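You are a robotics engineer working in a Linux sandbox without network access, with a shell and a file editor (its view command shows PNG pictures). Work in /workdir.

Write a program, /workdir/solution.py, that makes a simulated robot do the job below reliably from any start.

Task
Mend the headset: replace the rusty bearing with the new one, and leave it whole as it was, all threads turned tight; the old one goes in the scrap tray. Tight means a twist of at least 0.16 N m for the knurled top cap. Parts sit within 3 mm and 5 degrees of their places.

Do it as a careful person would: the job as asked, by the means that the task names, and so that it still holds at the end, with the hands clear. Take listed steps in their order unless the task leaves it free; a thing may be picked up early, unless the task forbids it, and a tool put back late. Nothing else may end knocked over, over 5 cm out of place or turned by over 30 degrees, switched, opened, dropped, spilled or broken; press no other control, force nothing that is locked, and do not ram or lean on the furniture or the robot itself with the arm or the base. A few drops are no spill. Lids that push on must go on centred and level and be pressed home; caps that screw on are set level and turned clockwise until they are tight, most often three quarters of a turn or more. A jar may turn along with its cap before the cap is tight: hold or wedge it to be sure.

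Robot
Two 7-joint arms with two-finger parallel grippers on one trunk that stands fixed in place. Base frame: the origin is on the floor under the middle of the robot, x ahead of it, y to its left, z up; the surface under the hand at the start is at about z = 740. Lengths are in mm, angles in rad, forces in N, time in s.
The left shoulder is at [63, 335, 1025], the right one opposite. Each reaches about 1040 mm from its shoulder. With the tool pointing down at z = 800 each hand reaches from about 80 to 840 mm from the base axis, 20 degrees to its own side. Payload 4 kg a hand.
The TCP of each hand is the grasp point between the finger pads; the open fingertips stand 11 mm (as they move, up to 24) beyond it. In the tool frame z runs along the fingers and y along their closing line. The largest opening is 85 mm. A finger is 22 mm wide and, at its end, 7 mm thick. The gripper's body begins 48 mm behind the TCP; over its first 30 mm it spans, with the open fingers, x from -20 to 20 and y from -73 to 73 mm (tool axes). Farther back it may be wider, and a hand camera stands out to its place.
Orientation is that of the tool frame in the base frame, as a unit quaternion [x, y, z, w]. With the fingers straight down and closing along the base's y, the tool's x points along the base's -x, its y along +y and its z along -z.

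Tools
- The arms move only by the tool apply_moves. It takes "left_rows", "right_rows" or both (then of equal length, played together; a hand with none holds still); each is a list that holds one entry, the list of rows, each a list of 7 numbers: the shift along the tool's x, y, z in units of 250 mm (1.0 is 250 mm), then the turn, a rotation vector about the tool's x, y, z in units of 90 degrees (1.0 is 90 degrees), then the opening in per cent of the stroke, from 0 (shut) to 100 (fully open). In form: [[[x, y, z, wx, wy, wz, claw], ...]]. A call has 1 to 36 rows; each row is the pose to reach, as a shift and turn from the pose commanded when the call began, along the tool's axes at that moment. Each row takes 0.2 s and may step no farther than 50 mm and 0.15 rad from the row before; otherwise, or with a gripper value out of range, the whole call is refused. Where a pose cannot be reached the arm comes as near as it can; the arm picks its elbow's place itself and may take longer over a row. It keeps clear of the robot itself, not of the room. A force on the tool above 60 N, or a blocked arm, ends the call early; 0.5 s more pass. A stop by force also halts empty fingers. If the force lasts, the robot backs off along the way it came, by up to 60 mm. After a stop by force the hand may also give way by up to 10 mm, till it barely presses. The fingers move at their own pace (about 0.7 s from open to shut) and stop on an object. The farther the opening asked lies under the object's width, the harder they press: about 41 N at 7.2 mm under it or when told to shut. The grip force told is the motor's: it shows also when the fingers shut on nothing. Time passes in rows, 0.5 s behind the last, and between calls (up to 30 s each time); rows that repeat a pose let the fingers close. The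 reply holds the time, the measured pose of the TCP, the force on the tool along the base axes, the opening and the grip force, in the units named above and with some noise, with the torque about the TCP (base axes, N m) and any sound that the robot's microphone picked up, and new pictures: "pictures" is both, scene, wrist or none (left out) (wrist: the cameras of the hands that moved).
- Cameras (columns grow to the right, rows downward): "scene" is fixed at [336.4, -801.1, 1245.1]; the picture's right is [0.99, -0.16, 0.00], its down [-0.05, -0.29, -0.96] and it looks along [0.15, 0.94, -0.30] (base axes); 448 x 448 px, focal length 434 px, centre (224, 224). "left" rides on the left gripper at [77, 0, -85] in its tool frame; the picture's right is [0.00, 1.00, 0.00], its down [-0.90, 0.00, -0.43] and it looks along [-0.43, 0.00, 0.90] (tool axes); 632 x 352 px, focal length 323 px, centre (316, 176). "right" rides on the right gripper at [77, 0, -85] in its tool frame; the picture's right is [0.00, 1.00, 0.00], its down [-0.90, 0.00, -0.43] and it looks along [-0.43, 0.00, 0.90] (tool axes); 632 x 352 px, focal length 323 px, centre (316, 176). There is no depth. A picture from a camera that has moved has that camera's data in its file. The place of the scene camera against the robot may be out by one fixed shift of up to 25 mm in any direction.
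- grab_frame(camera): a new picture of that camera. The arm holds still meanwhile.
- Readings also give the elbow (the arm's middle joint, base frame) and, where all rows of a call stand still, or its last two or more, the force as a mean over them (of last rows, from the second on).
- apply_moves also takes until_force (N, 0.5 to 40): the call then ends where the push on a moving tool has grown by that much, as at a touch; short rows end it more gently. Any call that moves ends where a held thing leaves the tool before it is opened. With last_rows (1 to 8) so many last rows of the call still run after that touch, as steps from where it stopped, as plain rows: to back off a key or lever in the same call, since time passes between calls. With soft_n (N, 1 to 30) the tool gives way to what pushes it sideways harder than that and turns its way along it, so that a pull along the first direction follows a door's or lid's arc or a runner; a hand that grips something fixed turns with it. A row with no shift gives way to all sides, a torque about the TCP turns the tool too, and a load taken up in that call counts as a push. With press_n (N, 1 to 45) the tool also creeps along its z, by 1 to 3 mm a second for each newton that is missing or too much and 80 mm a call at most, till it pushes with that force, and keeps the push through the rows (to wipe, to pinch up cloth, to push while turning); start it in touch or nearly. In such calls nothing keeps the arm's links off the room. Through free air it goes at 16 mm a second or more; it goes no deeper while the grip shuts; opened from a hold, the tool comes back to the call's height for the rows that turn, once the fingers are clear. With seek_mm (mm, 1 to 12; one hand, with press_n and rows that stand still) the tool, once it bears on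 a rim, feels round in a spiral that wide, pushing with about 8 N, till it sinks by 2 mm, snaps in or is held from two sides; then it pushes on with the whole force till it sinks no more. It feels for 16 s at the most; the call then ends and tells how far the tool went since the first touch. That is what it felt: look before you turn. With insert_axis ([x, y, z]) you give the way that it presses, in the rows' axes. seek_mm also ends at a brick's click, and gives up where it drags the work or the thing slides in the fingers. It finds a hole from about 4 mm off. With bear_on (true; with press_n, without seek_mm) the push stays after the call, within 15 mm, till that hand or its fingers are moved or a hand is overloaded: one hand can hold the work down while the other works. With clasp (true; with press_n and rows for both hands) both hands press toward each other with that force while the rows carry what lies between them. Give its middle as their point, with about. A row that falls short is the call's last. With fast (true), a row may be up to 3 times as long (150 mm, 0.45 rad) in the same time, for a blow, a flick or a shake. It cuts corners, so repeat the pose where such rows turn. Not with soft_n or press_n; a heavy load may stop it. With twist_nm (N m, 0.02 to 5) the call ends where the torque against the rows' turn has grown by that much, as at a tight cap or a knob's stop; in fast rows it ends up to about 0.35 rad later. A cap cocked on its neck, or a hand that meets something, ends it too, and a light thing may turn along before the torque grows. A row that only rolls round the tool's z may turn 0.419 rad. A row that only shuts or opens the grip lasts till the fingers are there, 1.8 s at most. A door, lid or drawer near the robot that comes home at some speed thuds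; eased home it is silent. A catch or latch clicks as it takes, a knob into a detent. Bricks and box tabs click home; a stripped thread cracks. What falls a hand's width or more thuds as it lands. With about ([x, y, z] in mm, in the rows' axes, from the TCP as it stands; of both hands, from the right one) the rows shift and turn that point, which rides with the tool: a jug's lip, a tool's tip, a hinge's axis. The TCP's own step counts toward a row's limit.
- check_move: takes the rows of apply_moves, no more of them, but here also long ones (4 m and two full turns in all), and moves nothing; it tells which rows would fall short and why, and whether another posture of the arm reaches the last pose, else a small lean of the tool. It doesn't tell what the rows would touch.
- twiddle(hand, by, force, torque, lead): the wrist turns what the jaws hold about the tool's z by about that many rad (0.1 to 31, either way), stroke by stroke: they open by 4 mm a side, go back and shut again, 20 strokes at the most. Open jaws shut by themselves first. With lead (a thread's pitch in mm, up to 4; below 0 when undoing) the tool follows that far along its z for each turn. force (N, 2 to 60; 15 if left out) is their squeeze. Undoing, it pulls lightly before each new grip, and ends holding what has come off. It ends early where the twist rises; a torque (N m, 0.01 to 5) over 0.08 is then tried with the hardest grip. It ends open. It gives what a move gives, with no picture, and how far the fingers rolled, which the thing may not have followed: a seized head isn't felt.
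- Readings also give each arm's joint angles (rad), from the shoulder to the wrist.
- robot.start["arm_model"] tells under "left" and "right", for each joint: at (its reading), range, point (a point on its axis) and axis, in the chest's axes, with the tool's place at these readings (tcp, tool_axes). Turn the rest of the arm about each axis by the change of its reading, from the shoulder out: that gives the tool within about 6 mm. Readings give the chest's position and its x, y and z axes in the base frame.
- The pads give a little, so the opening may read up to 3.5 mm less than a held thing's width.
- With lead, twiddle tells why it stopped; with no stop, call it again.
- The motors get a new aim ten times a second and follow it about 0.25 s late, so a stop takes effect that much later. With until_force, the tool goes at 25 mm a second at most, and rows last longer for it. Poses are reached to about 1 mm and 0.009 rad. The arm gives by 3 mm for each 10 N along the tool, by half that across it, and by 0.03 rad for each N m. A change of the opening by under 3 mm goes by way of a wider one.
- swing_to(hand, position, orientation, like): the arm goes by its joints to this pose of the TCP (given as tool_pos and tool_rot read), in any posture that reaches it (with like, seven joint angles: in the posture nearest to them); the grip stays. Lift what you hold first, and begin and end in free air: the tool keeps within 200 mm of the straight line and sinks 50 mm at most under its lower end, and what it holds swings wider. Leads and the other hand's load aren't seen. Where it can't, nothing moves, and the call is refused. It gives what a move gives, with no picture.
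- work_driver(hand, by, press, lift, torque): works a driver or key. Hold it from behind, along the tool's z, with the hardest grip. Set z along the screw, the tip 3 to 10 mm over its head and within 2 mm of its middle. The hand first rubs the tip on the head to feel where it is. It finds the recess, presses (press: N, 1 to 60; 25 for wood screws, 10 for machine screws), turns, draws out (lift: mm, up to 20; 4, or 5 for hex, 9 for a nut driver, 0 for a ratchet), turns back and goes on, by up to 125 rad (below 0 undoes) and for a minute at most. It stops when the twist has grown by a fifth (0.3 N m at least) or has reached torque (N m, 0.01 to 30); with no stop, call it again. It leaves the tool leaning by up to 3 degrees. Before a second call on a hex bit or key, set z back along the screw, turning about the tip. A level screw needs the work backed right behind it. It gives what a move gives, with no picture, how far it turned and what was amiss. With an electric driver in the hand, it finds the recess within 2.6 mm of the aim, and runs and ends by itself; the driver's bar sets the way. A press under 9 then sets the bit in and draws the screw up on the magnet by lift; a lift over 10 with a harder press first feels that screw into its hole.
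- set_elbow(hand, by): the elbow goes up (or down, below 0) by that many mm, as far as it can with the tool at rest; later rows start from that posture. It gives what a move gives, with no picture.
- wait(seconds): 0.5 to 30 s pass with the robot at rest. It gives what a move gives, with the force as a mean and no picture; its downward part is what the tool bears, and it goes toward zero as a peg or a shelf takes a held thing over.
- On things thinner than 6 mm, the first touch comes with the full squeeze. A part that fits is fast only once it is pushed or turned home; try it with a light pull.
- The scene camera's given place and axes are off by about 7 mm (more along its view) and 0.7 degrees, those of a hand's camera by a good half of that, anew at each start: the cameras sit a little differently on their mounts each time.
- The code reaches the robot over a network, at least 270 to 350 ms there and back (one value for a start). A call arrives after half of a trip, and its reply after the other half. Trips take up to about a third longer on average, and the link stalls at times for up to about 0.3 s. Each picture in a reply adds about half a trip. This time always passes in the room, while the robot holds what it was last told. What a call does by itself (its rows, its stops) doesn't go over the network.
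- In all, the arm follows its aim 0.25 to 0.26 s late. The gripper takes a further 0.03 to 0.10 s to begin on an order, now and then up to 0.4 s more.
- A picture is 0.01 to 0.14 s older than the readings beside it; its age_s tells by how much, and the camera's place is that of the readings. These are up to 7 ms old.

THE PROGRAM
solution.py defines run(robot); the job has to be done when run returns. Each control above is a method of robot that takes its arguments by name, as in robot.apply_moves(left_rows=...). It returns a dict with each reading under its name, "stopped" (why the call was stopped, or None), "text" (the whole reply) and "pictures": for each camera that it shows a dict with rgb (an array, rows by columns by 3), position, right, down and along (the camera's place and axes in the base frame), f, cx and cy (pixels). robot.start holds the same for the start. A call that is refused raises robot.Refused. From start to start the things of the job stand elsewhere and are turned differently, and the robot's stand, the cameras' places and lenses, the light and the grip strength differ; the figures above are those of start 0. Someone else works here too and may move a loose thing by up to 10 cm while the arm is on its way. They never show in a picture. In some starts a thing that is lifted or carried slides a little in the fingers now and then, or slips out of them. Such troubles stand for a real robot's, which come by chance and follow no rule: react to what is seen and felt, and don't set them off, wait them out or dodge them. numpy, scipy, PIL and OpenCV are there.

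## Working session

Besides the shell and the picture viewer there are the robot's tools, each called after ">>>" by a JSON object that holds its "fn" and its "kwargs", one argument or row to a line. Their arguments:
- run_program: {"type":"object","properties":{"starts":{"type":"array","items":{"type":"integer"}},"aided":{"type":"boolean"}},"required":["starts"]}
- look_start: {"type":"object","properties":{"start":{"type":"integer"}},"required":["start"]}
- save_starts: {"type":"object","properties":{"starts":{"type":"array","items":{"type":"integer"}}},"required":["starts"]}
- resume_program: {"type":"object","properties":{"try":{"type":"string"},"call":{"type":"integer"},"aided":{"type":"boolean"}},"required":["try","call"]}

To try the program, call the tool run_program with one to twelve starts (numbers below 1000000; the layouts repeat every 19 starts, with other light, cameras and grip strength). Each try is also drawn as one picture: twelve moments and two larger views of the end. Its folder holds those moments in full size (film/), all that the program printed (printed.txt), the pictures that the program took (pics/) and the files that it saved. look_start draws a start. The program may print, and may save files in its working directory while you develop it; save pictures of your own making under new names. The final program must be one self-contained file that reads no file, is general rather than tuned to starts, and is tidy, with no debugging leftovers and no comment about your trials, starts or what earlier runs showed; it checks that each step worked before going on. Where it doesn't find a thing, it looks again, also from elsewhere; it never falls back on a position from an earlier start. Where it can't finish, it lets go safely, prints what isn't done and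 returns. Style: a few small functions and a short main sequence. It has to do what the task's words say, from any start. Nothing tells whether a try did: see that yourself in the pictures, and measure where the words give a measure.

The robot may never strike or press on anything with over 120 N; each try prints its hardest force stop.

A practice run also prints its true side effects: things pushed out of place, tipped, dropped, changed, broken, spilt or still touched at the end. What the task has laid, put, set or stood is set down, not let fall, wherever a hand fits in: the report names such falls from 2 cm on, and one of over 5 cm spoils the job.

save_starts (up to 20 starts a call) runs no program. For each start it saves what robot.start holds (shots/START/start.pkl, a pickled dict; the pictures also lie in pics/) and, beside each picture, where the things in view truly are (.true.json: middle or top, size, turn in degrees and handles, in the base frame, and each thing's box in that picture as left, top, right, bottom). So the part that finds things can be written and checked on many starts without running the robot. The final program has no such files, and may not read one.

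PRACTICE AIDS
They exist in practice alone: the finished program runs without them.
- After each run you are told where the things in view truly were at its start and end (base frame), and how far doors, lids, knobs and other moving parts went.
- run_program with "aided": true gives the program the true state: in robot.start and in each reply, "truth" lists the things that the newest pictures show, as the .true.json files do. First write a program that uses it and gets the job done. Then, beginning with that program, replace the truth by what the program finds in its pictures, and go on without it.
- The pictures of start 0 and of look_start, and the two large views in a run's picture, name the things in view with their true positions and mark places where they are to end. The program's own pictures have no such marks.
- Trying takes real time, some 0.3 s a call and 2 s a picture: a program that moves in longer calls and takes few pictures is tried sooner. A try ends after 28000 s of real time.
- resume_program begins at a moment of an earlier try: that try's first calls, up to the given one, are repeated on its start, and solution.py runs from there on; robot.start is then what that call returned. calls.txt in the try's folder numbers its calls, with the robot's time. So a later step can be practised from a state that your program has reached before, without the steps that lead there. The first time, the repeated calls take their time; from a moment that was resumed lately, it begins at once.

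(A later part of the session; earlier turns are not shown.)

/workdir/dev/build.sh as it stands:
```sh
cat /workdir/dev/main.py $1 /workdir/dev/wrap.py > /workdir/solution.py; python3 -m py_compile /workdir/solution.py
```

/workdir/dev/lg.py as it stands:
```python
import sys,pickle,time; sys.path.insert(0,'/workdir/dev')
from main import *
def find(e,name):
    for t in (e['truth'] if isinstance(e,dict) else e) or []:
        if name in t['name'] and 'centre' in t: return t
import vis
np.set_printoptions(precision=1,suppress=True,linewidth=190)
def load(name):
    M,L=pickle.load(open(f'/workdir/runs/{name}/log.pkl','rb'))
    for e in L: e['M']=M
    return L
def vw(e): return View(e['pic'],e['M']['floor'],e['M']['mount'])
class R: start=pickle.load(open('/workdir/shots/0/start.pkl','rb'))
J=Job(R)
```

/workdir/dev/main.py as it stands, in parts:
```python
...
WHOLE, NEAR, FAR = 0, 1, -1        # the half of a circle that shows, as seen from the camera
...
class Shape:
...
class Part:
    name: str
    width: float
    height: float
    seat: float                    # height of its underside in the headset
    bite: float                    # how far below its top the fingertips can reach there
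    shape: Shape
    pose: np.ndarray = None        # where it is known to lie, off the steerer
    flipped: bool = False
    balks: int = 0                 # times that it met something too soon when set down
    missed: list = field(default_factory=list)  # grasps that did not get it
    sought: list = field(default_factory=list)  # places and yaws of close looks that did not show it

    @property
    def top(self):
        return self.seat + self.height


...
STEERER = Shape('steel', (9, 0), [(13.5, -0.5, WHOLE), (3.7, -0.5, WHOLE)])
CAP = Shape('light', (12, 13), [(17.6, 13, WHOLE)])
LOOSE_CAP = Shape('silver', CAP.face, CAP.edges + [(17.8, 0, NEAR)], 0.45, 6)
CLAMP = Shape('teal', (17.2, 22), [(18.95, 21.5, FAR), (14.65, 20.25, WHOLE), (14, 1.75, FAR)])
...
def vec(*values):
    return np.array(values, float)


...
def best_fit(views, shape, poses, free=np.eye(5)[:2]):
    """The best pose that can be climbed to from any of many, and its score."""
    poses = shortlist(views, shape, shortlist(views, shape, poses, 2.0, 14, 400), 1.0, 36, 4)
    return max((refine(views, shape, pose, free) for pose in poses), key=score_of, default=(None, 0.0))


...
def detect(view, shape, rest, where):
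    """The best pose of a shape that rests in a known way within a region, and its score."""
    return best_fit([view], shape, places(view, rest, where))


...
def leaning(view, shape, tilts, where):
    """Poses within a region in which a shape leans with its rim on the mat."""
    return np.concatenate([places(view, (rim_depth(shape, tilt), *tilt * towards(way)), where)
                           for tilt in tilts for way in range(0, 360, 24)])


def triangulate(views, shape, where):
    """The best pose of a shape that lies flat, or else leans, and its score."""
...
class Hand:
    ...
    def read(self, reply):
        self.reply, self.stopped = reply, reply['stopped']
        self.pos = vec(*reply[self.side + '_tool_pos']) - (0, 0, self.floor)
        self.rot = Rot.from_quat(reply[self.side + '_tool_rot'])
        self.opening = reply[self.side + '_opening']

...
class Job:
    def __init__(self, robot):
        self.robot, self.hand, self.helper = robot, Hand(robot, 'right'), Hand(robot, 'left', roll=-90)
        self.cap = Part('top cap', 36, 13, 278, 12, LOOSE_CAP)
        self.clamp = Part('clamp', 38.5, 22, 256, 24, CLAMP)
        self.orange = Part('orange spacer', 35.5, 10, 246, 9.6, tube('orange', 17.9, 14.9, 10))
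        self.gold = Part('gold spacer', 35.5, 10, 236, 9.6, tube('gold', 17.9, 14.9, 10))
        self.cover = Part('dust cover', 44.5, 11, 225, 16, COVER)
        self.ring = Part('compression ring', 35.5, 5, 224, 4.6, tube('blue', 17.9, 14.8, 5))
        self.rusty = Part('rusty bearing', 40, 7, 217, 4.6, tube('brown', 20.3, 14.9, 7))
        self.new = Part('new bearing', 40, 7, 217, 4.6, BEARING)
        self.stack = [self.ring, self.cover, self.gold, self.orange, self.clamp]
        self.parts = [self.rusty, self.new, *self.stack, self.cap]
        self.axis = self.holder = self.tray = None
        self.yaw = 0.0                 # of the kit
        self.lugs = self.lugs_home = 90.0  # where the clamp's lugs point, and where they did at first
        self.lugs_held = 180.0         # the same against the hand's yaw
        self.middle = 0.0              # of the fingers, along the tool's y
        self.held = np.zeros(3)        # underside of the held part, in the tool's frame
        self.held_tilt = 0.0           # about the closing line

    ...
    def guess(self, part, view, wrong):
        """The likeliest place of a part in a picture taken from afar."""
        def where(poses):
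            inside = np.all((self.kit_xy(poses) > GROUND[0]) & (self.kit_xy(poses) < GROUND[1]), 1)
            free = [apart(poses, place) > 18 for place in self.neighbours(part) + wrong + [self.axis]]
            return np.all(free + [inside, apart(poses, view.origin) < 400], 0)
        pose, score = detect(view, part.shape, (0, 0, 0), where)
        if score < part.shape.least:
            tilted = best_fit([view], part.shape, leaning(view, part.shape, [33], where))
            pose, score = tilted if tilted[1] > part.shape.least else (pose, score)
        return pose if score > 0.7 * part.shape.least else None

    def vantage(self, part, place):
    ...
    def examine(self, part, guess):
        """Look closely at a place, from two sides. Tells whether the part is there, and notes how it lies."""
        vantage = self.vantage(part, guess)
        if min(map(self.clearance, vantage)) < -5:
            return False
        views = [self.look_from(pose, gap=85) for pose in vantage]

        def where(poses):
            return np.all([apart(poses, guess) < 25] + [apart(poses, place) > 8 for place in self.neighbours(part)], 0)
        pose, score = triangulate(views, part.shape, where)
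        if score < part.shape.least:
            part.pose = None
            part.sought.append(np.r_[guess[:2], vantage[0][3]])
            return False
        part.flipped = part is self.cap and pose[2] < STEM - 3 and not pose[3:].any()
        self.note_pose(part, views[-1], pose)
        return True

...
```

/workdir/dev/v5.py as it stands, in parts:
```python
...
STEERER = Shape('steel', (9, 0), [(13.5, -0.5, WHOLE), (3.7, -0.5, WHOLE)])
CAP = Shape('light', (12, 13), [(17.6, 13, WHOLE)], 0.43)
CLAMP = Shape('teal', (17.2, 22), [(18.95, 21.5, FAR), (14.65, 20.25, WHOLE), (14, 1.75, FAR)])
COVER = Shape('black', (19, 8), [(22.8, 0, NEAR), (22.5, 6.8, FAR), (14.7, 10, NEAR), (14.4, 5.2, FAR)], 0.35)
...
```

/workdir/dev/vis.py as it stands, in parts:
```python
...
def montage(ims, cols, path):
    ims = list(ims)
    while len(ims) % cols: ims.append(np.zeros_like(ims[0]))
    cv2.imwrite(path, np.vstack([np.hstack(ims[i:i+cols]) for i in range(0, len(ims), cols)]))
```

```bash
cd /workdir; python3 - <<'E'
p='dev/main.py'; s=open(p).read()
def rep(a,b):
    global s
    assert s.count(a)==1,(s.count(a),a)
    s=s.replace(a,b)
rep("CAP = Shape('light', (12, 13), [(17.6, 13, WHOLE)])\n","CAP = Shape('light', (12, 13), [(17.6, 13, WHOLE)], 0.43)\n")
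rep("LOOSE_CAP = Shape('silver'","FALLEN_CAP = Shape('silver'")
rep("Part('top cap', 36, 13, 278, 12, LOOSE_CAP)","Part('top cap', 36, 13, 278, 12, CAP, FALLEN_CAP)")
rep('''    shape: Shape
    pose''','''    shape: Shape
    fallen: Shape = None           # what to look for in a search, if not that shape
    pose''')
rep('''        pose, score = detect(view, part.shape, (0, 0, 0), where)
        if score < part.shape.least:
            tilted = best_fit([view], part.shape, leaning(view, part.shape, [33], where))
            pose, score = tilted if tilted[1] > part.shape.least else (pose, score)
        return pose if score > 0.7 * part.shape.least else None
''','''        shape = part.fallen or part.shape
        pose, score = detect(view, shape, (0, 0, 0), where)
        if score < shape.least:
            tilted = best_fit([view], shape, leaning(view, shape, [33], where))
            pose, score = tilted if tilted[1] > shape.least else (pose, score)
        return pose if score > 0.7 * shape.least else None
''')
rep('''        pose, score = triangulate(views, part.shape, where)
        if score < part.shape.least:
''','''        shape = part.fallen or part.shape
        pose, score = triangulate(views, shape, where)
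        if score < shape.least:
''')
open(p,'w').write(s)
E
cat > dev/a.py <<'E'
from lg import *
for r,idx,hold in [('032_start107',(55,62,67,70,71,72,73,74,75,76),(545,-220)),('026_start2',(41,42,45,46,48,50),(445,-220))]:
  L=load(r)
  M=L[0]['M']; J.axis=M['axis']; J.yaw=0; J.hand.floor=M['floor']; J.holder=vec(*hold)
  J.new.pose=vec(365,-220,10,0,0) if r[1]=='2' else None
  for i in idx:
    t=time.time(); v=vw(L[i]); w=[]
    for _ in range(2):
        g=J.guess(J.cap,v,w)
        if g is None: break
        w.append(g)
    print(i,w,round(time.time()-t,1))
E
python3 dev/a.py | sed 's/array//g'
```

```text
55 [([439. , -61.7,   0. ,   0. ,   0. ])] 4.5
62 [([444.3,   8. ,   0. ,   0. ,   0. ])] 6.3
67 [([443.2,   6.8,   0. ,   0. ,   0. ])] 3.8
70 [] 2.5
71 [] 4.0
72 [] 4.3
73 [] 3.2
74 [] 4.4
75 [] 1.0
76 [] 1.7
41 [([ 407.3, -142.8,    0. ,    0. ,    0. ])] 4.0
42 [([ 409. , -143.3,    0. ,    0. ,    0. ])] 6.9
45 [([ 404.3, -138.7,    9.6,   22.1,   24.5])] 5.9
46 [([ 410.5, -145.7,    0. ,    0. ,    0. ])] 7.2
48 [([ 401.2, -136.3,    0. ,    0. ,    0. ])] 2.6
50 [] 1.1
```

```bash
cd /workdir; python3 - <<'E'
import pickle
s=pickle.load(open('shots/0/start.pkl','rb'))
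m=s['arm_model']['right']
print(m if not isinstance(m,dict) else {k:v for k,v in m.items()})
print([k for k in s])
E
grep -n "yaw\|twidd" runs/032_start110/trace.txt | grep twidd | cut -c1-140; grep -n "^ *#\(2[89]\|3[0-9]\|4[0-9]\) " runs/032_start110/trace.txt | cut -c1-110
```

```text
{'at': [0.31573, 0.03124, -0.22148, 1.40848, 0.00698, 1.70274, 2.60543], 'range': [[-3.05433, 3.05433], [-2.19911, 2.19911], [-3.05433, 3.05433], [0.03491, 2.53073], [-3.05433, 3.05433], [-2.04204, 2.04204], [-3.05433, 3.05433]], 'point': [[60.0, -330.0, -128.4], [61.7, -335.1, 0.0], [69.9, -339.1, 210.3], [72.9, -331.6, 420.6], [247.2, -220.6, 448.1], [337.4, -166.8, 462.0], [337.3, -166.6, 294.5]], 'axis': [[0.0, 0.0, 1.0], [-0.3105, 0.9506, 0.0], [-0.0296, -0.0097, -0.9995], [-0.5117, 0.8592, 0.0068], [-0.8522, -0.5065, -0.1315], [-0.5109, 0.8596, 0.0], [0.0001, 0.0, 1.0]], 'slides': [False, False, False, False, False, False, False], 'tcp': [337.3, -166.6, 152.5], 'tool_axes': [[-1.0, 0.0, 0.0001], [0.0, 1.0, 0.0], [-0.0001, 0.0, -1.0]]}
['stopped', 'text', 't', 'left_tool_pos', 'left_tool_rot', 'left_ft_force', 'left_ft_torque', 'left_opening', 'left_gripper_force', 'left_joint angles', 'left_elbow', 'right_tool_pos', 'right_tool_rot', 'right_ft_force', 'right_ft_torque', 'right_opening', 'right_gripper_force', 'right_joint angles', 'right_elbow', 'chest position', 'chest axes', 'pictures', 'arm_model']
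50:   #27 t139.6  twidd hand=right by=-9.4 lead=-1.0 force=30 [552.2, -189.6, 304.1] [-22.4, -0.6] F 0.4  op 53.8  ['fingers rolled: -9.407'
54:   #31 t198.4  twidd hand=right by=-9.4 lead=-1.0 force=30 [550.9, -189.3, 304.2] [-21.6, -0.2] F 0.5  op 53.5  ['fingers rolled: -9.407'
57:   #34 t238.2  twidd hand=right by=-9.4 lead=-1.0 force=30 [551.9, -189.8, 307.3] [-329.7, -0.2] F 0.2  op 35.5 it has come off its threa
51:   #28 t141.2    [550.8, -188.6, 302.2] [-20.0, -0.2] F 0.9  op 50.5   
52:   #29 t142.4    [551.7, -187.8, 301.3] [-20.0, -0.1] F 1.2  op 50.5   
53:   #30 t143.7    [551.8, -187.8, 301.4] [-20.0, 0.1] F 1.1  op 50.5   
54:   #31 t198.4  twidd hand=right by=-9.4 lead=-1.0 force=30 [550.9, -189.3, 304.2] [-21.6, -0.2] F 0.5  op 5
55:   #32 t199.9    [552.1, -188.3, 301.3] [-19.8, 0.0] F 0.1  op 50.3   
56:   #33 t201.2    [551.0, -188.3, 302.1] [-19.7, 0.0] F 1.0  op 50.3   
57:   #34 t238.2  twidd hand=right by=-9.4 lead=-1.0 force=30 [551.9, -189.8, 307.3] [-329.7, -0.2] F 0.2  op 
59:  #35 t239.7   until_f=20 [551.5, -188.6, 319.9] [-329.7, -0.2] F 1.5  op 35.5   
63:   #36 t244.7    [446.0, -319.3, 60.1] [-20.0, -0.2] F 0.4  op 35.5   PIC15
65:   #37 t248.7   until_f=3 [446.8, -321.6, 34.3] [-20.0, -0.4] F 1.0  op 35.5 row 11 : TOUCH  
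66:   #38 t250.3    [446.5, -320.6, 34.2] [-20.0, -0.5] F 1.0  op 48.0   
67:   #39 t251.8    [447.7, -321.3, 84.5] [-19.9, -0.2] F 0.8  op 48.0   PIC16
74:  #40 t257.4    [552.0, -188.4, 321.0] [-90.2, 0.1] F 1.5  op 32.0   PIC17
75:  #41 t260.1   until_f=5 [552.3, -188.4, 300.8] [-90.1, 0.1] F 1.0  op 32.0 row 7 : TOUCH  
79:   #42 t261.6    [551.9, -188.7, 303.1] [-90.2, 0.2] F 0.4  op 53.2   
80:   #43 t262.7    [551.2, -189.0, 302.5] [-89.6, 0.2] F 1.1  op 53.2   
81:   #44 t264.7   until_f=8 [551.2, -188.9, 276.0] [-89.8, -0.2] F 0.4  op 53.2   
82:   #45 t266.0    [551.1, -188.6, 276.1] [-89.8, -0.2] F 0.6  op 53.2   
83:  #46 t267.5    [551.3, -188.7, 276.6] [-89.8, -0.2] F 0.8  op 37.6   
84:  #47 t270.1   until_f=20 [551.3, -188.4, 320.1] [-89.8, -0.2] F 1.5  op 37.6   
88:   #48 t274.9    [402.5, -397.1, 32.9] [-89.8, 0.2] F 1.0  op 37.6   
89:   #49 t277.0   until_f=3 [401.4, -399.1, 22.7] [-90.0, 0.2] F 0.9  op 37.6 row 6 : TOUCH  
```

```bash
cd /workdir; ls runs/032_start110/film; python3 - <<'E'
import sys; sys.path.insert(0,'dev')
import cv2,glob,vis
fs=sorted(glob.glob('runs/032_start110/film/*.png'))
ims=[cv2.resize(cv2.imread(f)[0:300,180:448],None,fx=1.6,fy=1.6) for f in fs[:8]]
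vis.montage(ims,4,'view/a.png')
E
```

```text
00_0s.png
01_23s.png
02_51s.png
03_75s.png
04_252s.png
05_303s.png
06_380s.png
07_446s.png
08_553s.png
09_649s.png
10_803s.png
11_934s.png
```

View /workdir/view/a.png

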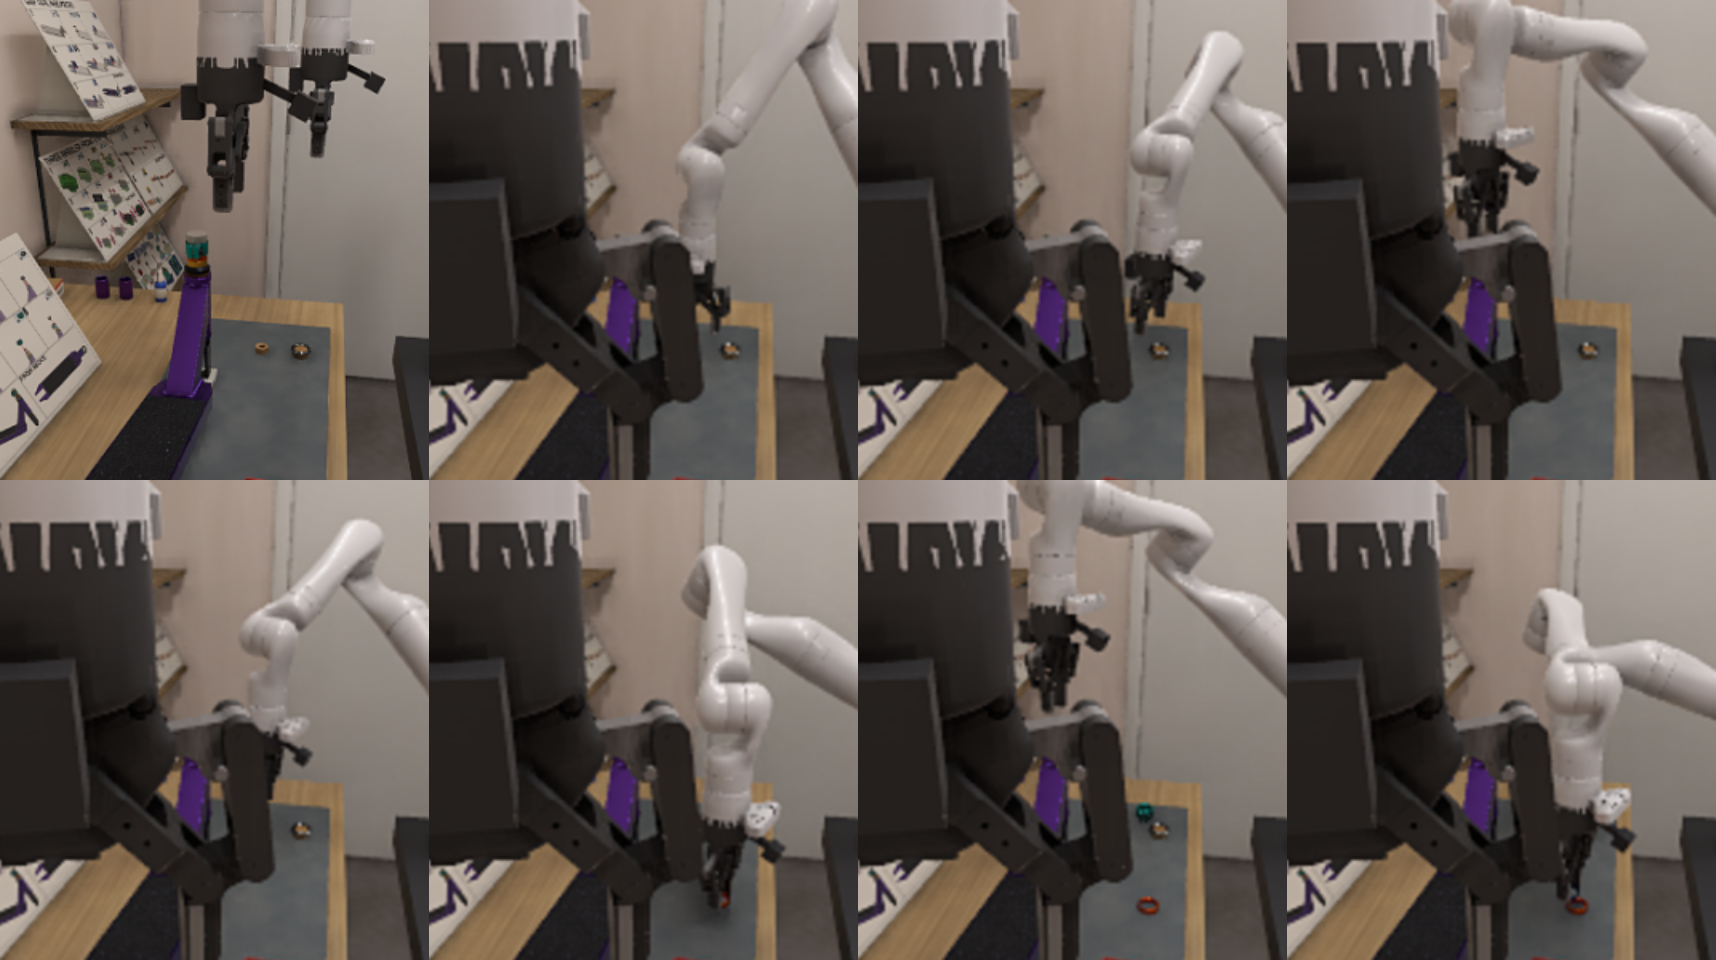

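```bash
cd /workdir && wc -l dev/main.py && sed -n 1,420p dev/main.py
```

```text
994 dev/main.py
"""Swap the rusty bearing of a scooter headset, guided by the right hand's camera and by touch.

Lengths are in mm and angles in degrees. Heights count from the top of the kit's mat.
The pose of a part is (x, y, z, tilt about x, tilt about y) of the middle of its underside;
that of a hand is (x, y, z, yaw, lean about the closing line).
"""
import itertools
from dataclasses import dataclass, field

import cv2
import numpy as np
from scipy.optimize import least_squares
from scipy.spatial.transform import Rotation as Rot

BENCH, TRAY_FLOOR, PEDESTAL, HOLDER_TOP, STEERER_TOP = -12, 4, 10, 14, 276
LOW, HIGH = 70, 320                # heights at which the hand travels
YAW = -20                          # of the working hand, clear of the wrist's stop
STEM, THREAD = 10, 4               # lengths of the cap's stem, and of the part of it that screws in
FEELER = 32.5                      # opening at which the fingertips pass the steerer, but not the parts on it
TIGHT = 0.16                       # N m

# In the kit's frame: the steerer is the origin, and the deck runs along y.
HOLDER_BEARING = -128.8            # direction in which the cap's holder stands
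GROUND = (-290, -325), (95, 640)   # corners of the mat with its margin, where a lost part is sought
LANE, FRONT = (-145, 0), (-15, -165)  # where the hand goes up and down, and where it passes round the fork
SPOTS = [(-150, -210), (-180, 120), (-180, 185), (-80, -205), (-200, -50), (-205, 30), (-115, 120)]
LOOKOUTS = [(-150, 0, 240, YAW, 0), (-190, 180, 210, YAW, 0), (-170, -170, 210, YAW, 0), (-150, 90, 90, YAW, -25),
            (-150, 280, 90, YAW, -25), (10, -130, 200, -270, 0), (-150, 280, 150, -290, 0), (-80, -100, HIGH, YAW, -20),
            (-120, -150, 250, -120, 0), (-150, 130, HIGH, YAW, -20)]
# The steerer, the down tube, the deck, its prop, and the bench beyond the mat: x, y from, y to, radius, bottom, top.
OBSTACLES = [(0, 0, 0, 25, 0, 295), (0, 0, 70, 25, 100, 215), (0, 70, 140, 25, 50, 165), (0, 150, 560, 54, 48, 95),
             (0, 440, 440, 55, 0, 50), (170, -100, 560, 60, 0, 200)]
SHOE = (0, 0, 0, 32, 0, 12)        # under the fork

# Balls round the hand, in the tool's frame: x, y, z, radius.
HAND = np.array([(0, s * y, z, r) for s in (-1, 1) for y, z, r in ((30, 12, 11), (38, -15, 14), (48, -50, 22))]
                + [(0, 0, -z, 42) for z in (100, 150, 200, 250, 300)] + [(-38, 0, -90, 24), (77, 0, -90, 22)]
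                + [(58, y, -141, 22) for y in (-25, 25)])
SHOULDER, ARM, WRIST = (62, -335, 1025), 725, 310  # the right arm's reach, and how far its wrist is behind the TCP

# Ranges of hue, saturation and brightness (that of the mat is 1).
COLOURS = dict(wood=(20, 45, 0.3, 0.7, 0.8, 3), red=(-12, 9, 0.5, 1, 0.7, 4), teal=(150, 195, 0.4, 1, 0.3, 4),
               orange=(10, 27, 0.62, 1, 0.9, 4), gold=(29, 52, 0.56, 1, 0.8, 4), blue=(205, 238, 0.35, 1, 0.4, 4),
               brown=(5, 30, 0.25, 0.7, 0.25, 1.25), black=(-30, 330, 0, 0.45, 0, 0.62),
               steel=(-30, 330, 0, 0.36, 0, 9), light=(-30, 330, 0, 0.3, 1.15, 9),
               silver=[(-30, 330, 0, 0.3, 1.2, 9), (-10, 45, 0.08, 0.3, 0.8, 9)])

WHOLE, NEAR, FAR = 0, 1, -1        # the half of a circle that shows, as seen from the camera


class Stuck(Exception):
    """A step that could not be done."""


@dataclass
class Shape:
    colour: str
    face: tuple                    # radius and height of a circle that has the colour
    edges: list                    # radius, height and visible half of each sharp circle
    least: float = 0.3             # the score that tells it from other things
    tint: float = 0.0              # extra weight on changes of colour, for a thing that mirrors the room


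@dataclass(eq=False)
class Part:
    name: str
    width: float
    height: float
    seat: float                    # height of its underside in the headset
    bite: float                    # how far below its top the fingertips can reach there
    shape: Shape
    fallen: Shape = None           # what to look for in a search, if not that shape
    pose: np.ndarray = None        # where it is known to lie, off the steerer
    flipped: bool = False
    balks: int = 0                 # times that it met something too soon when set down
    missed: list = field(default_factory=list)  # grasps that did not get it
    sought: list = field(default_factory=list)  # places and yaws of close looks that did not show it

    @property
    def top(self):
        return self.seat + self.height


def tube(colour, outer, inner, height):
    return Shape(colour, ((outer + inner) / 2, height),
                 [(outer, height - 0.5, FAR), (outer, 0.5, NEAR), (inner, height - 0.5, NEAR), (inner, 0.5, FAR)])


HOLDER = Shape('wood', (9.5, 14), [(13, 14, WHOLE), (5.85, 12.5, WHOLE)])
STEERER = Shape('steel', (9, 0), [(13.5, -0.5, WHOLE), (3.7, -0.5, WHOLE)])
CAP = Shape('light', (12, 13), [(17.6, 13, WHOLE)], 0.43)
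FALLEN_CAP = Shape('silver', CAP.face, CAP.edges + [(17.8, 0, NEAR)], 0.45, 6)
CLAMP = Shape('teal', (17.2, 22), [(18.95, 21.5, FAR), (14.65, 20.25, WHOLE), (14, 1.75, FAR)])
COVER = Shape('black', (19, 8), [(22.8, 0, NEAR), (22.5, 6.8, FAR), (14.7, 10, NEAR), (14.4, 5.2, FAR)], 0.35)
BEARING = Shape('steel', (17.6, 7), [(18.85, 7, WHOLE), (16.5, 7, WHOLE), (14.85, 6.5, NEAR), (20.2, 6.5, FAR)], 0.43)


def vec(*values):
    return np.array(values, float)


def wrap(angle, middle=0.0):
    return (angle - middle + 180) % 360 - 180 + middle


def heading(way):
    return np.degrees(np.arctan2(way[1], way[0]))


def towards(angle):
    return vec(np.cos(np.radians(angle)), np.sin(np.radians(angle)))


def apart(a, b):
    """Distance on the level between points or poses."""
    return np.linalg.norm(a[..., :2] - b[..., :2], axis=-1)


def near(point, radius):
    return lambda poses: apart(poses, point) < radius


def raised(pose, z):
    return np.r_[pose[:2], max(pose[2], z), pose[3:]]


def tilt_of(poses):
    tilts = np.asarray(poses)[..., 3:]
    return Rot.from_rotvec(np.concatenate([tilts, 0 * tilts[..., :1]], -1), degrees=True)


# ---------------------------------------------------------------- seeing

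class View:
    """A picture of the hand camera, with the camera's true mount allowed for."""

    def __init__(self, picture, floor, mount):
        self.picture, self.floor = picture, floor
        self.centre = vec(picture['cx'], picture['cy'])
        self.rgb = np.asarray(picture['rgb'], np.float32)
        self.slopes, self.masks = {}, {}
        soft = cv2.GaussianBlur(self.rgb, (0, 0), 0.7)
        bright = soft.max(2)
        grey = soft[(soft.min(2) > 0.75 * bright) & (bright > 55) & (bright < 135)]
        self.hsv = cv2.cvtColor(soft / (np.median(grey, 0) if len(grey) else np.float32(90)), cv2.COLOR_RGB2HSV)
        self.hsv[..., 0] = wrap(self.hsv[..., 0], 150)
        self.remount(mount)

    def remount(self, mount):
        axes = np.array([self.picture[k] for k in ('right', 'down', 'along')], float).T
        self.origin = vec(*self.picture['position']) - (0, 0, self.floor) + axes @ mount[:3]
        self.axes = axes @ Rot.from_rotvec(mount[3:], degrees=True).as_matrix()

    def project(self, points):
        d = (points - self.origin) @ self.axes
        return d[..., :2] / np.maximum(d[..., 2:], 1) * self.picture['f'] + self.centre

    def on_level(self, pixels, z):
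        rays = np.c_[(pixels - self.centre) / self.picture['f'], np.ones(len(pixels))] @ self.axes.T
        return self.origin + rays * (z - self.origin[2]) / np.minimum(rays[:, 2:], -0.05)

    def mask(self, colour):
        if colour not in self.masks:
            fits = [np.all((self.hsv >= ranges[:, 0]) & (self.hsv <= ranges[:, 1]), 2)
                    for ranges in np.reshape(COLOURS[colour], (-1, 3, 2))]
            self.masks[colour] = np.any(fits, 0).astype(np.float32)
        return self.masks[colour]

    def slope(self, blur, tint):
        if (blur, tint) not in self.slopes:
            soft = cv2.GaussianBlur(np.sqrt(self.rgb + 4), (0, 0), blur)
            soft = np.dstack([soft, tint * np.clip(soft[..., 0] - soft[..., 2], -0.5, 1.5)]) if tint else soft
            self.slopes[blur, tint] = [cv2.Sobel(soft, cv2.CV_32F, dx, 1 - dx) * blur / 8 for dx in (1, 0)]
        return self.slopes[blur, tint]

    def blob(self, colour, z):
        """The largest patch of a colour, as points at height z."""
        count, labels, stats, _ = cv2.connectedComponentsWithStats(self.mask(colour).astype(np.uint8))
        if count < 2:
            return np.zeros((0, 3))
        return self.on_level(np.argwhere(labels == 1 + stats[1:, 4].argmax())[:, ::-1] + 0.5, z)


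def sample(image, pixels):
    pixels = (pixels - 0.5).astype(np.float32)
    return np.concatenate([cv2.remap(image, pixels[i:i + 30000], None, cv2.INTER_LINEAR)
                           for i in range(0, len(pixels), 30000)])


def circles(sizes, poses, count):
    """Points, outward and forward directions of circles (radius, height) on a part at each pose."""
    out = np.tile(np.c_[towards(np.arange(count) * 360 / count).T, np.zeros(count)], (len(sizes), 1))
    radius, height = np.repeat([size[:2] for size in sizes], count, 0).T
    turn = tilt_of(poses).as_matrix().transpose(0, 2, 1)
    points = out * radius[:, None] + np.outer(height, (0, 0, 1))
    return points @ turn + poses[:, None, :3], out @ turn, np.cross((0, 0, 1), out) @ turn


def colour_score(view, shape, poses):
    """How much of the shape's face has its colour, for each pose; none of it if the face is seen edge-on."""
    points, out, forward = circles([shape.face], poses, 16)
    sight = view.origin - points[:, 0]
    shows = np.sum(np.cross(out[:, 0], forward[:, 0]) * sight, 1) > 0.38 * np.linalg.norm(sight, axis=1)
    return sample(view.mask(shape.colour), view.project(points)).mean(1) * shows


def edge_score(view, shape, poses, blur, count=48):
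    """How well the picture's edges follow the shape's circles, from 0 to 1, for each pose."""
    points, out, forward = circles(shape.edges, poses, count)
    pixels = view.project(points)
    way = view.project(points + 0.1 * forward) - pixels
    way /= np.linalg.norm(way, axis=-1, keepdims=True) + 1e-9
    gx, gy = (sample(slope, pixels) for slope in view.slope(blur, shape.tint))
    across = np.linalg.norm(gx * way[..., 1:] - gy * way[..., :1], axis=-1)
    along = np.linalg.norm(gx * way[..., :1] + gy * way[..., 1:], axis=-1)
    edge = np.maximum(across - along, 0)
    side = np.repeat([e[2] for e in shape.edges], count)
    facing = np.sum(out * (view.origin - points), -1) / np.linalg.norm(view.origin - points, axis=-1)
    weight = np.where(side == WHOLE, 1, np.clip(side * facing * 10 + 0.1, 0, 1))
    return np.sum(weight * edge / (edge + 0.6), 1) / np.sum(weight, 1)


def refine(views, shape, pose, free):
    """Climb to the best pose along the free directions. Gives the pose and its score."""
    steps, size = np.array(list(itertools.product((0, -1, 1), repeat=len(free)))) @ np.array(free, float), 0.5
    for _ in range(60):
        scores = np.mean([edge_score(view, shape, pose + size * steps, 1.0) for view in views], 0)
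        pose = pose + size * steps[scores.argmax()]
        size /= 1 if scores.argmax() else 2
        if size < 0.05:
            break
    return pose, scores.max() * np.mean([colour_score(view, shape, pose[None])[0] for view in views]) ** 0.5


def shortlist(views, shape, poses, blur, count, keep):
    colour = colour_score(views[-1], shape, poses) if len(poses) else np.zeros(0)
    poses, weight = poses[colour > 0.3], colour[colour > 0.3] ** 0.5
    scores = [sum(edge_score(view, shape, poses[i:i + 2000], blur, count) for view in views)
              for i in range(0, len(poses), 2000)]
    return poses[np.argsort(-np.concatenate([[], *scores]) * weight)[:keep]]


def best_fit(views, shape, poses, free=np.eye(5)[:2]):
    """The best pose that can be climbed to from any of many, and its score."""
    poses = shortlist(views, shape, shortlist(views, shape, poses, 2.0, 14, 400), 1.0, 36, 4)
    return max((refine(views, shape, pose, free) for pose in poses), key=score_of, default=(None, 0.0))


def score_of(found):
    return found[1]


def places(view, rest, where):
    """Poses within a region, two pixels apart, that have the same rest: a height and two tilts."""
    rows, columns = view.rgb.shape[:2]
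    points = view.on_level(np.mgrid[0:columns:2, 0:rows:2].reshape(2, -1).T, rest[0])
    points = points[where(points)]
    return np.c_[points, np.tile(rest[1:], (len(points), 1))]


def detect(view, shape, rest, where):
    """The best pose of a shape that rests in a known way within a region, and its score."""
    return best_fit([view], shape, places(view, rest, where))


def rim_depth(shape, tilt):
    return shape.edges[0][0] * np.sin(np.radians(tilt))


def leaning(view, shape, tilts, where):
    """Poses within a region in which a shape leans with its rim on the mat."""
    return np.concatenate([places(view, (rim_depth(shape, tilt), *tilt * towards(way)), where)
                           for tilt in tilts for way in range(0, 360, 24)])


def triangulate(views, shape, where):
    """The best pose of a shape that lies flat, or else leans, and its score."""
    flat = max((best_fit(views, shape, places(views[-1], (z, 0, 0), where))
                for z in (BENCH, 0, TRAY_FLOOR, PEDESTAL, HOLDER_TOP)), key=score_of)
    pose, score = best_fit(views, shape, leaning(views[-1], shape, (17, 30, 45), where), np.diag((1, 1, 1, 3, 3)))
    tilt = np.linalg.norm(pose[3:]) if score > flat[1] + 0.03 else 0
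    return (pose, score) if 8 < tilt < 65 and pose[2] > rim_depth(shape, tilt) - 3 else flat


def lug_heading(view, pose):
    """Direction in which the clamp's two lugs point."""
    angles = np.arange(0, 360, 0.5)
    points = circles([(r, h) for r in (25, 27, 29) for h in (14, 17, 20)], pose[None], len(angles))[0]
    teal = sample(view.mask('teal'), view.project(points)).reshape(-1, len(angles)).mean(0)
    rough = angles[np.argmax([teal[abs(wrap(angles - a)) < 20].sum() for a in angles])]
    close = abs(wrap(angles - rough)) < 35
    return rough + np.average(wrap(angles - rough)[close], weights=teal[close] + 1e-9)


def spot_tray(view):
    red = view.blob('red', 15)
    if len(red) < 500:
        return None
    middle, sides, _ = cv2.minAreaRect(red[:, :2].astype(np.float32))
    return vec(*middle) if 75 < min(sides) < 125 and 100 < max(sides) < 160 else None


# ---------------------------------------------------------------- moving

def attitude(yaw, lean=0.0):
    return Rot.from_euler('ZY', (yaw, 180 + lean), degrees=True)


def backed(pose, distance):
    """A hand's pose, drawn back along the fingers."""
    return np.r_[pose[:3] - attitude(*pose[3:]).apply((0, 0, distance)), pose[3:]]


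def reach(gap):
    """How far the fingertips stand beyond the TCP at an opening."""
    return np.sqrt(57.15 ** 2 - (gap / 2 - 5) ** 2) - 32.8


class Hand:
    """One arm, moved through poses in the base frame, with its gripper rolled by a fixed angle."""

    def __init__(self, robot, side, roll=0.0):
        self.robot, self.side = robot, side
        self.roll = Rot.from_euler('z', roll, degrees=True)
        self.floor = 740.0 - BENCH
        self.mount = np.zeros(6)
        self.goal = vec(0, 0, 0, roll, 0)
        self.resync(robot.start)

    def read(self, reply):
        self.reply, self.stopped = reply, reply['stopped']
        self.pos = vec(*reply[self.side + '_tool_pos']) - (0, 0, self.floor)
        self.rot = Rot.from_quat(reply[self.side + '_tool_rot'])
        self.opening = reply[self.side + '_opening']

    def resync(self, reply, gap=None):
        """Take the measured pose for the commanded one."""
        self.read(reply)
        _, across, along = (self.rot * self.roll.inv()).as_matrix().T
        yaw = wrap(heading(across) - 90, self.goal[3])
        self.goal = vec(*self.pos, yaw, heading((-along[2], -along[:2] @ towards(yaw))))
        self.aim, self.aim_rot, self.gain = self.pos, self.rot, 0.9
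        self.gap = self.opening if gap is None else gap

    def send(self, poses, **options):
        back, turns = self.aim_rot.inv(), [attitude(*p[3:]) * self.roll for p in poses]
        rows = [[*back.apply(p[:3] - self.aim) / 250, *(back * turn).as_rotvec(degrees=True) / 90,
                 min(self.gap / 0.85, 100)] for p, turn in zip(poses, turns)]
        self.read(self.robot.apply_moves(**{self.side + '_rows': [np.array(rows).tolist()]}, **options))
        self.goal, off = poses[-1], (turns[-1].inv() * self.rot).as_rotvec()
        if self.stopped or np.linalg.norm(self.pos - self.goal[:3]) > 6 or np.linalg.norm(off) > 0.07:
            self.resync(self.reply, self.gap)
            return False
        self.aim = self.goal[:3] + self.gain * (self.pos - self.goal[:3])
        self.aim_rot, self.gain = turns[-1] * Rot.from_rotvec(self.gain * off), 0.35
        return True

    def move(self, *poses, gap=None, step=40.0, hold=0, pictures='none', **options):
        """Go straight through poses, which keep what they leave out. Tells whether the hand got there."""
        self.gap = self.gap if gap is None else gap
        path = [self.goal]
        for pose, size in zip(poses, np.broadcast_to(step, len(poses))):
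            pose = np.r_[pose, path[-1][len(pose):]]
            way = pose - path[-1]
            count = np.ceil(max(np.linalg.norm(way[:3]) / size, np.linalg.norm(way[3:]) / 7.6) - 0.01)
            path += list(np.linspace(path[-1], pose, int(count) + 1)[1:])
        path, shortfalls = (path[1:] or path) + [path[-1]] * hold, 0
        while path:
            now = list(itertools.takewhile(lambda p: abs(p[3] - self.goal[3]) < 140, path[:36]))
            if not self.send(now, pictures='none' if path[len(now):] else pictures, **options):
                shortfalls += 1
                rest = np.array(path[np.linalg.norm(np.array(now) - self.goal, axis=1).argmin():])
                if self.stopped or shortfalls > 2 or np.any(np.abs(rest[0] - self.goal) > (25, 25, 25, 5, 5)):
                    return False
                path = list(rest)
            else:
                path = path[len(now):]
        return True

    def shift(self, way, **options):
        return self.move(self.goal[:3] + way, **options)

    def settle(self, pose):
        """Come at a pose from above till the hand is right there."""
        for _ in range(4):
            if apart(self.pos, pose) < 0.9 and abs(self.pos[2] - pose[2]) < 0.4:
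                return
            self.move(raised(pose, pose[2] + 2), pose)

    def grip(self, gap, **options):
        self.move(gap=gap, hold=2, **options)

    def holds(self, part):
        return self.gap < part.width - 5 and abs(self.opening - part.width) < 2.5

    def stay(self, pictures='none', **options):
        rows = [[0, 0, 0, 0, 0, 0, min(self.gap / 0.85, 100)]] * 2
        self.resync(self.robot.apply_moves(**{self.side + '_rows': [rows]}, pictures=pictures, **options), self.gap)

    def view(self):
        if self.side not in (self.reply.get('pictures') or {}):
            self.stay(pictures='wrist')
        return View(self.reply['pictures'][self.side], self.floor, self.mount)


# ---------------------------------------------------------------- the job

class Job:
    def __init__(self, robot):
        self.robot, self.hand, self.helper = robot, Hand(robot, 'right'), Hand(robot, 'left', roll=-90)
        self.cap = Part('top cap', 36, 13, 278, 12, CAP, FALLEN_CAP)
        self.clamp = Part('clamp', 38.5, 22, 256, 24, CLAMP)
        self.orange = Part('orange spacer', 35.5, 10, 246, 9.6, tube('orange', 17.9, 14.9, 10))
        self.gold = Part('gold spacer', 35.5, 10, 236, 9.6, tube('gold', 17.9, 14.9, 10))
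        self.cover = Part('dust cover', 44.5, 11, 225, 16, COVER)
        self.ring = Part('compression ring', 35.5, 5, 224, 4.6, tube('blue', 17.9, 14.8, 5))
        self.rusty = Part('rusty bearing', 40, 7, 217, 4.6, tube('brown', 20.3, 14.9, 7))
        self.new = Part('new bearing', 40, 7, 217, 4.6, BEARING)
        self.stack = [self.ring, self.cover, self.gold, self.orange, self.clamp]
        self.parts = [self.rusty, self.new, *self.stack, self.cap]
```

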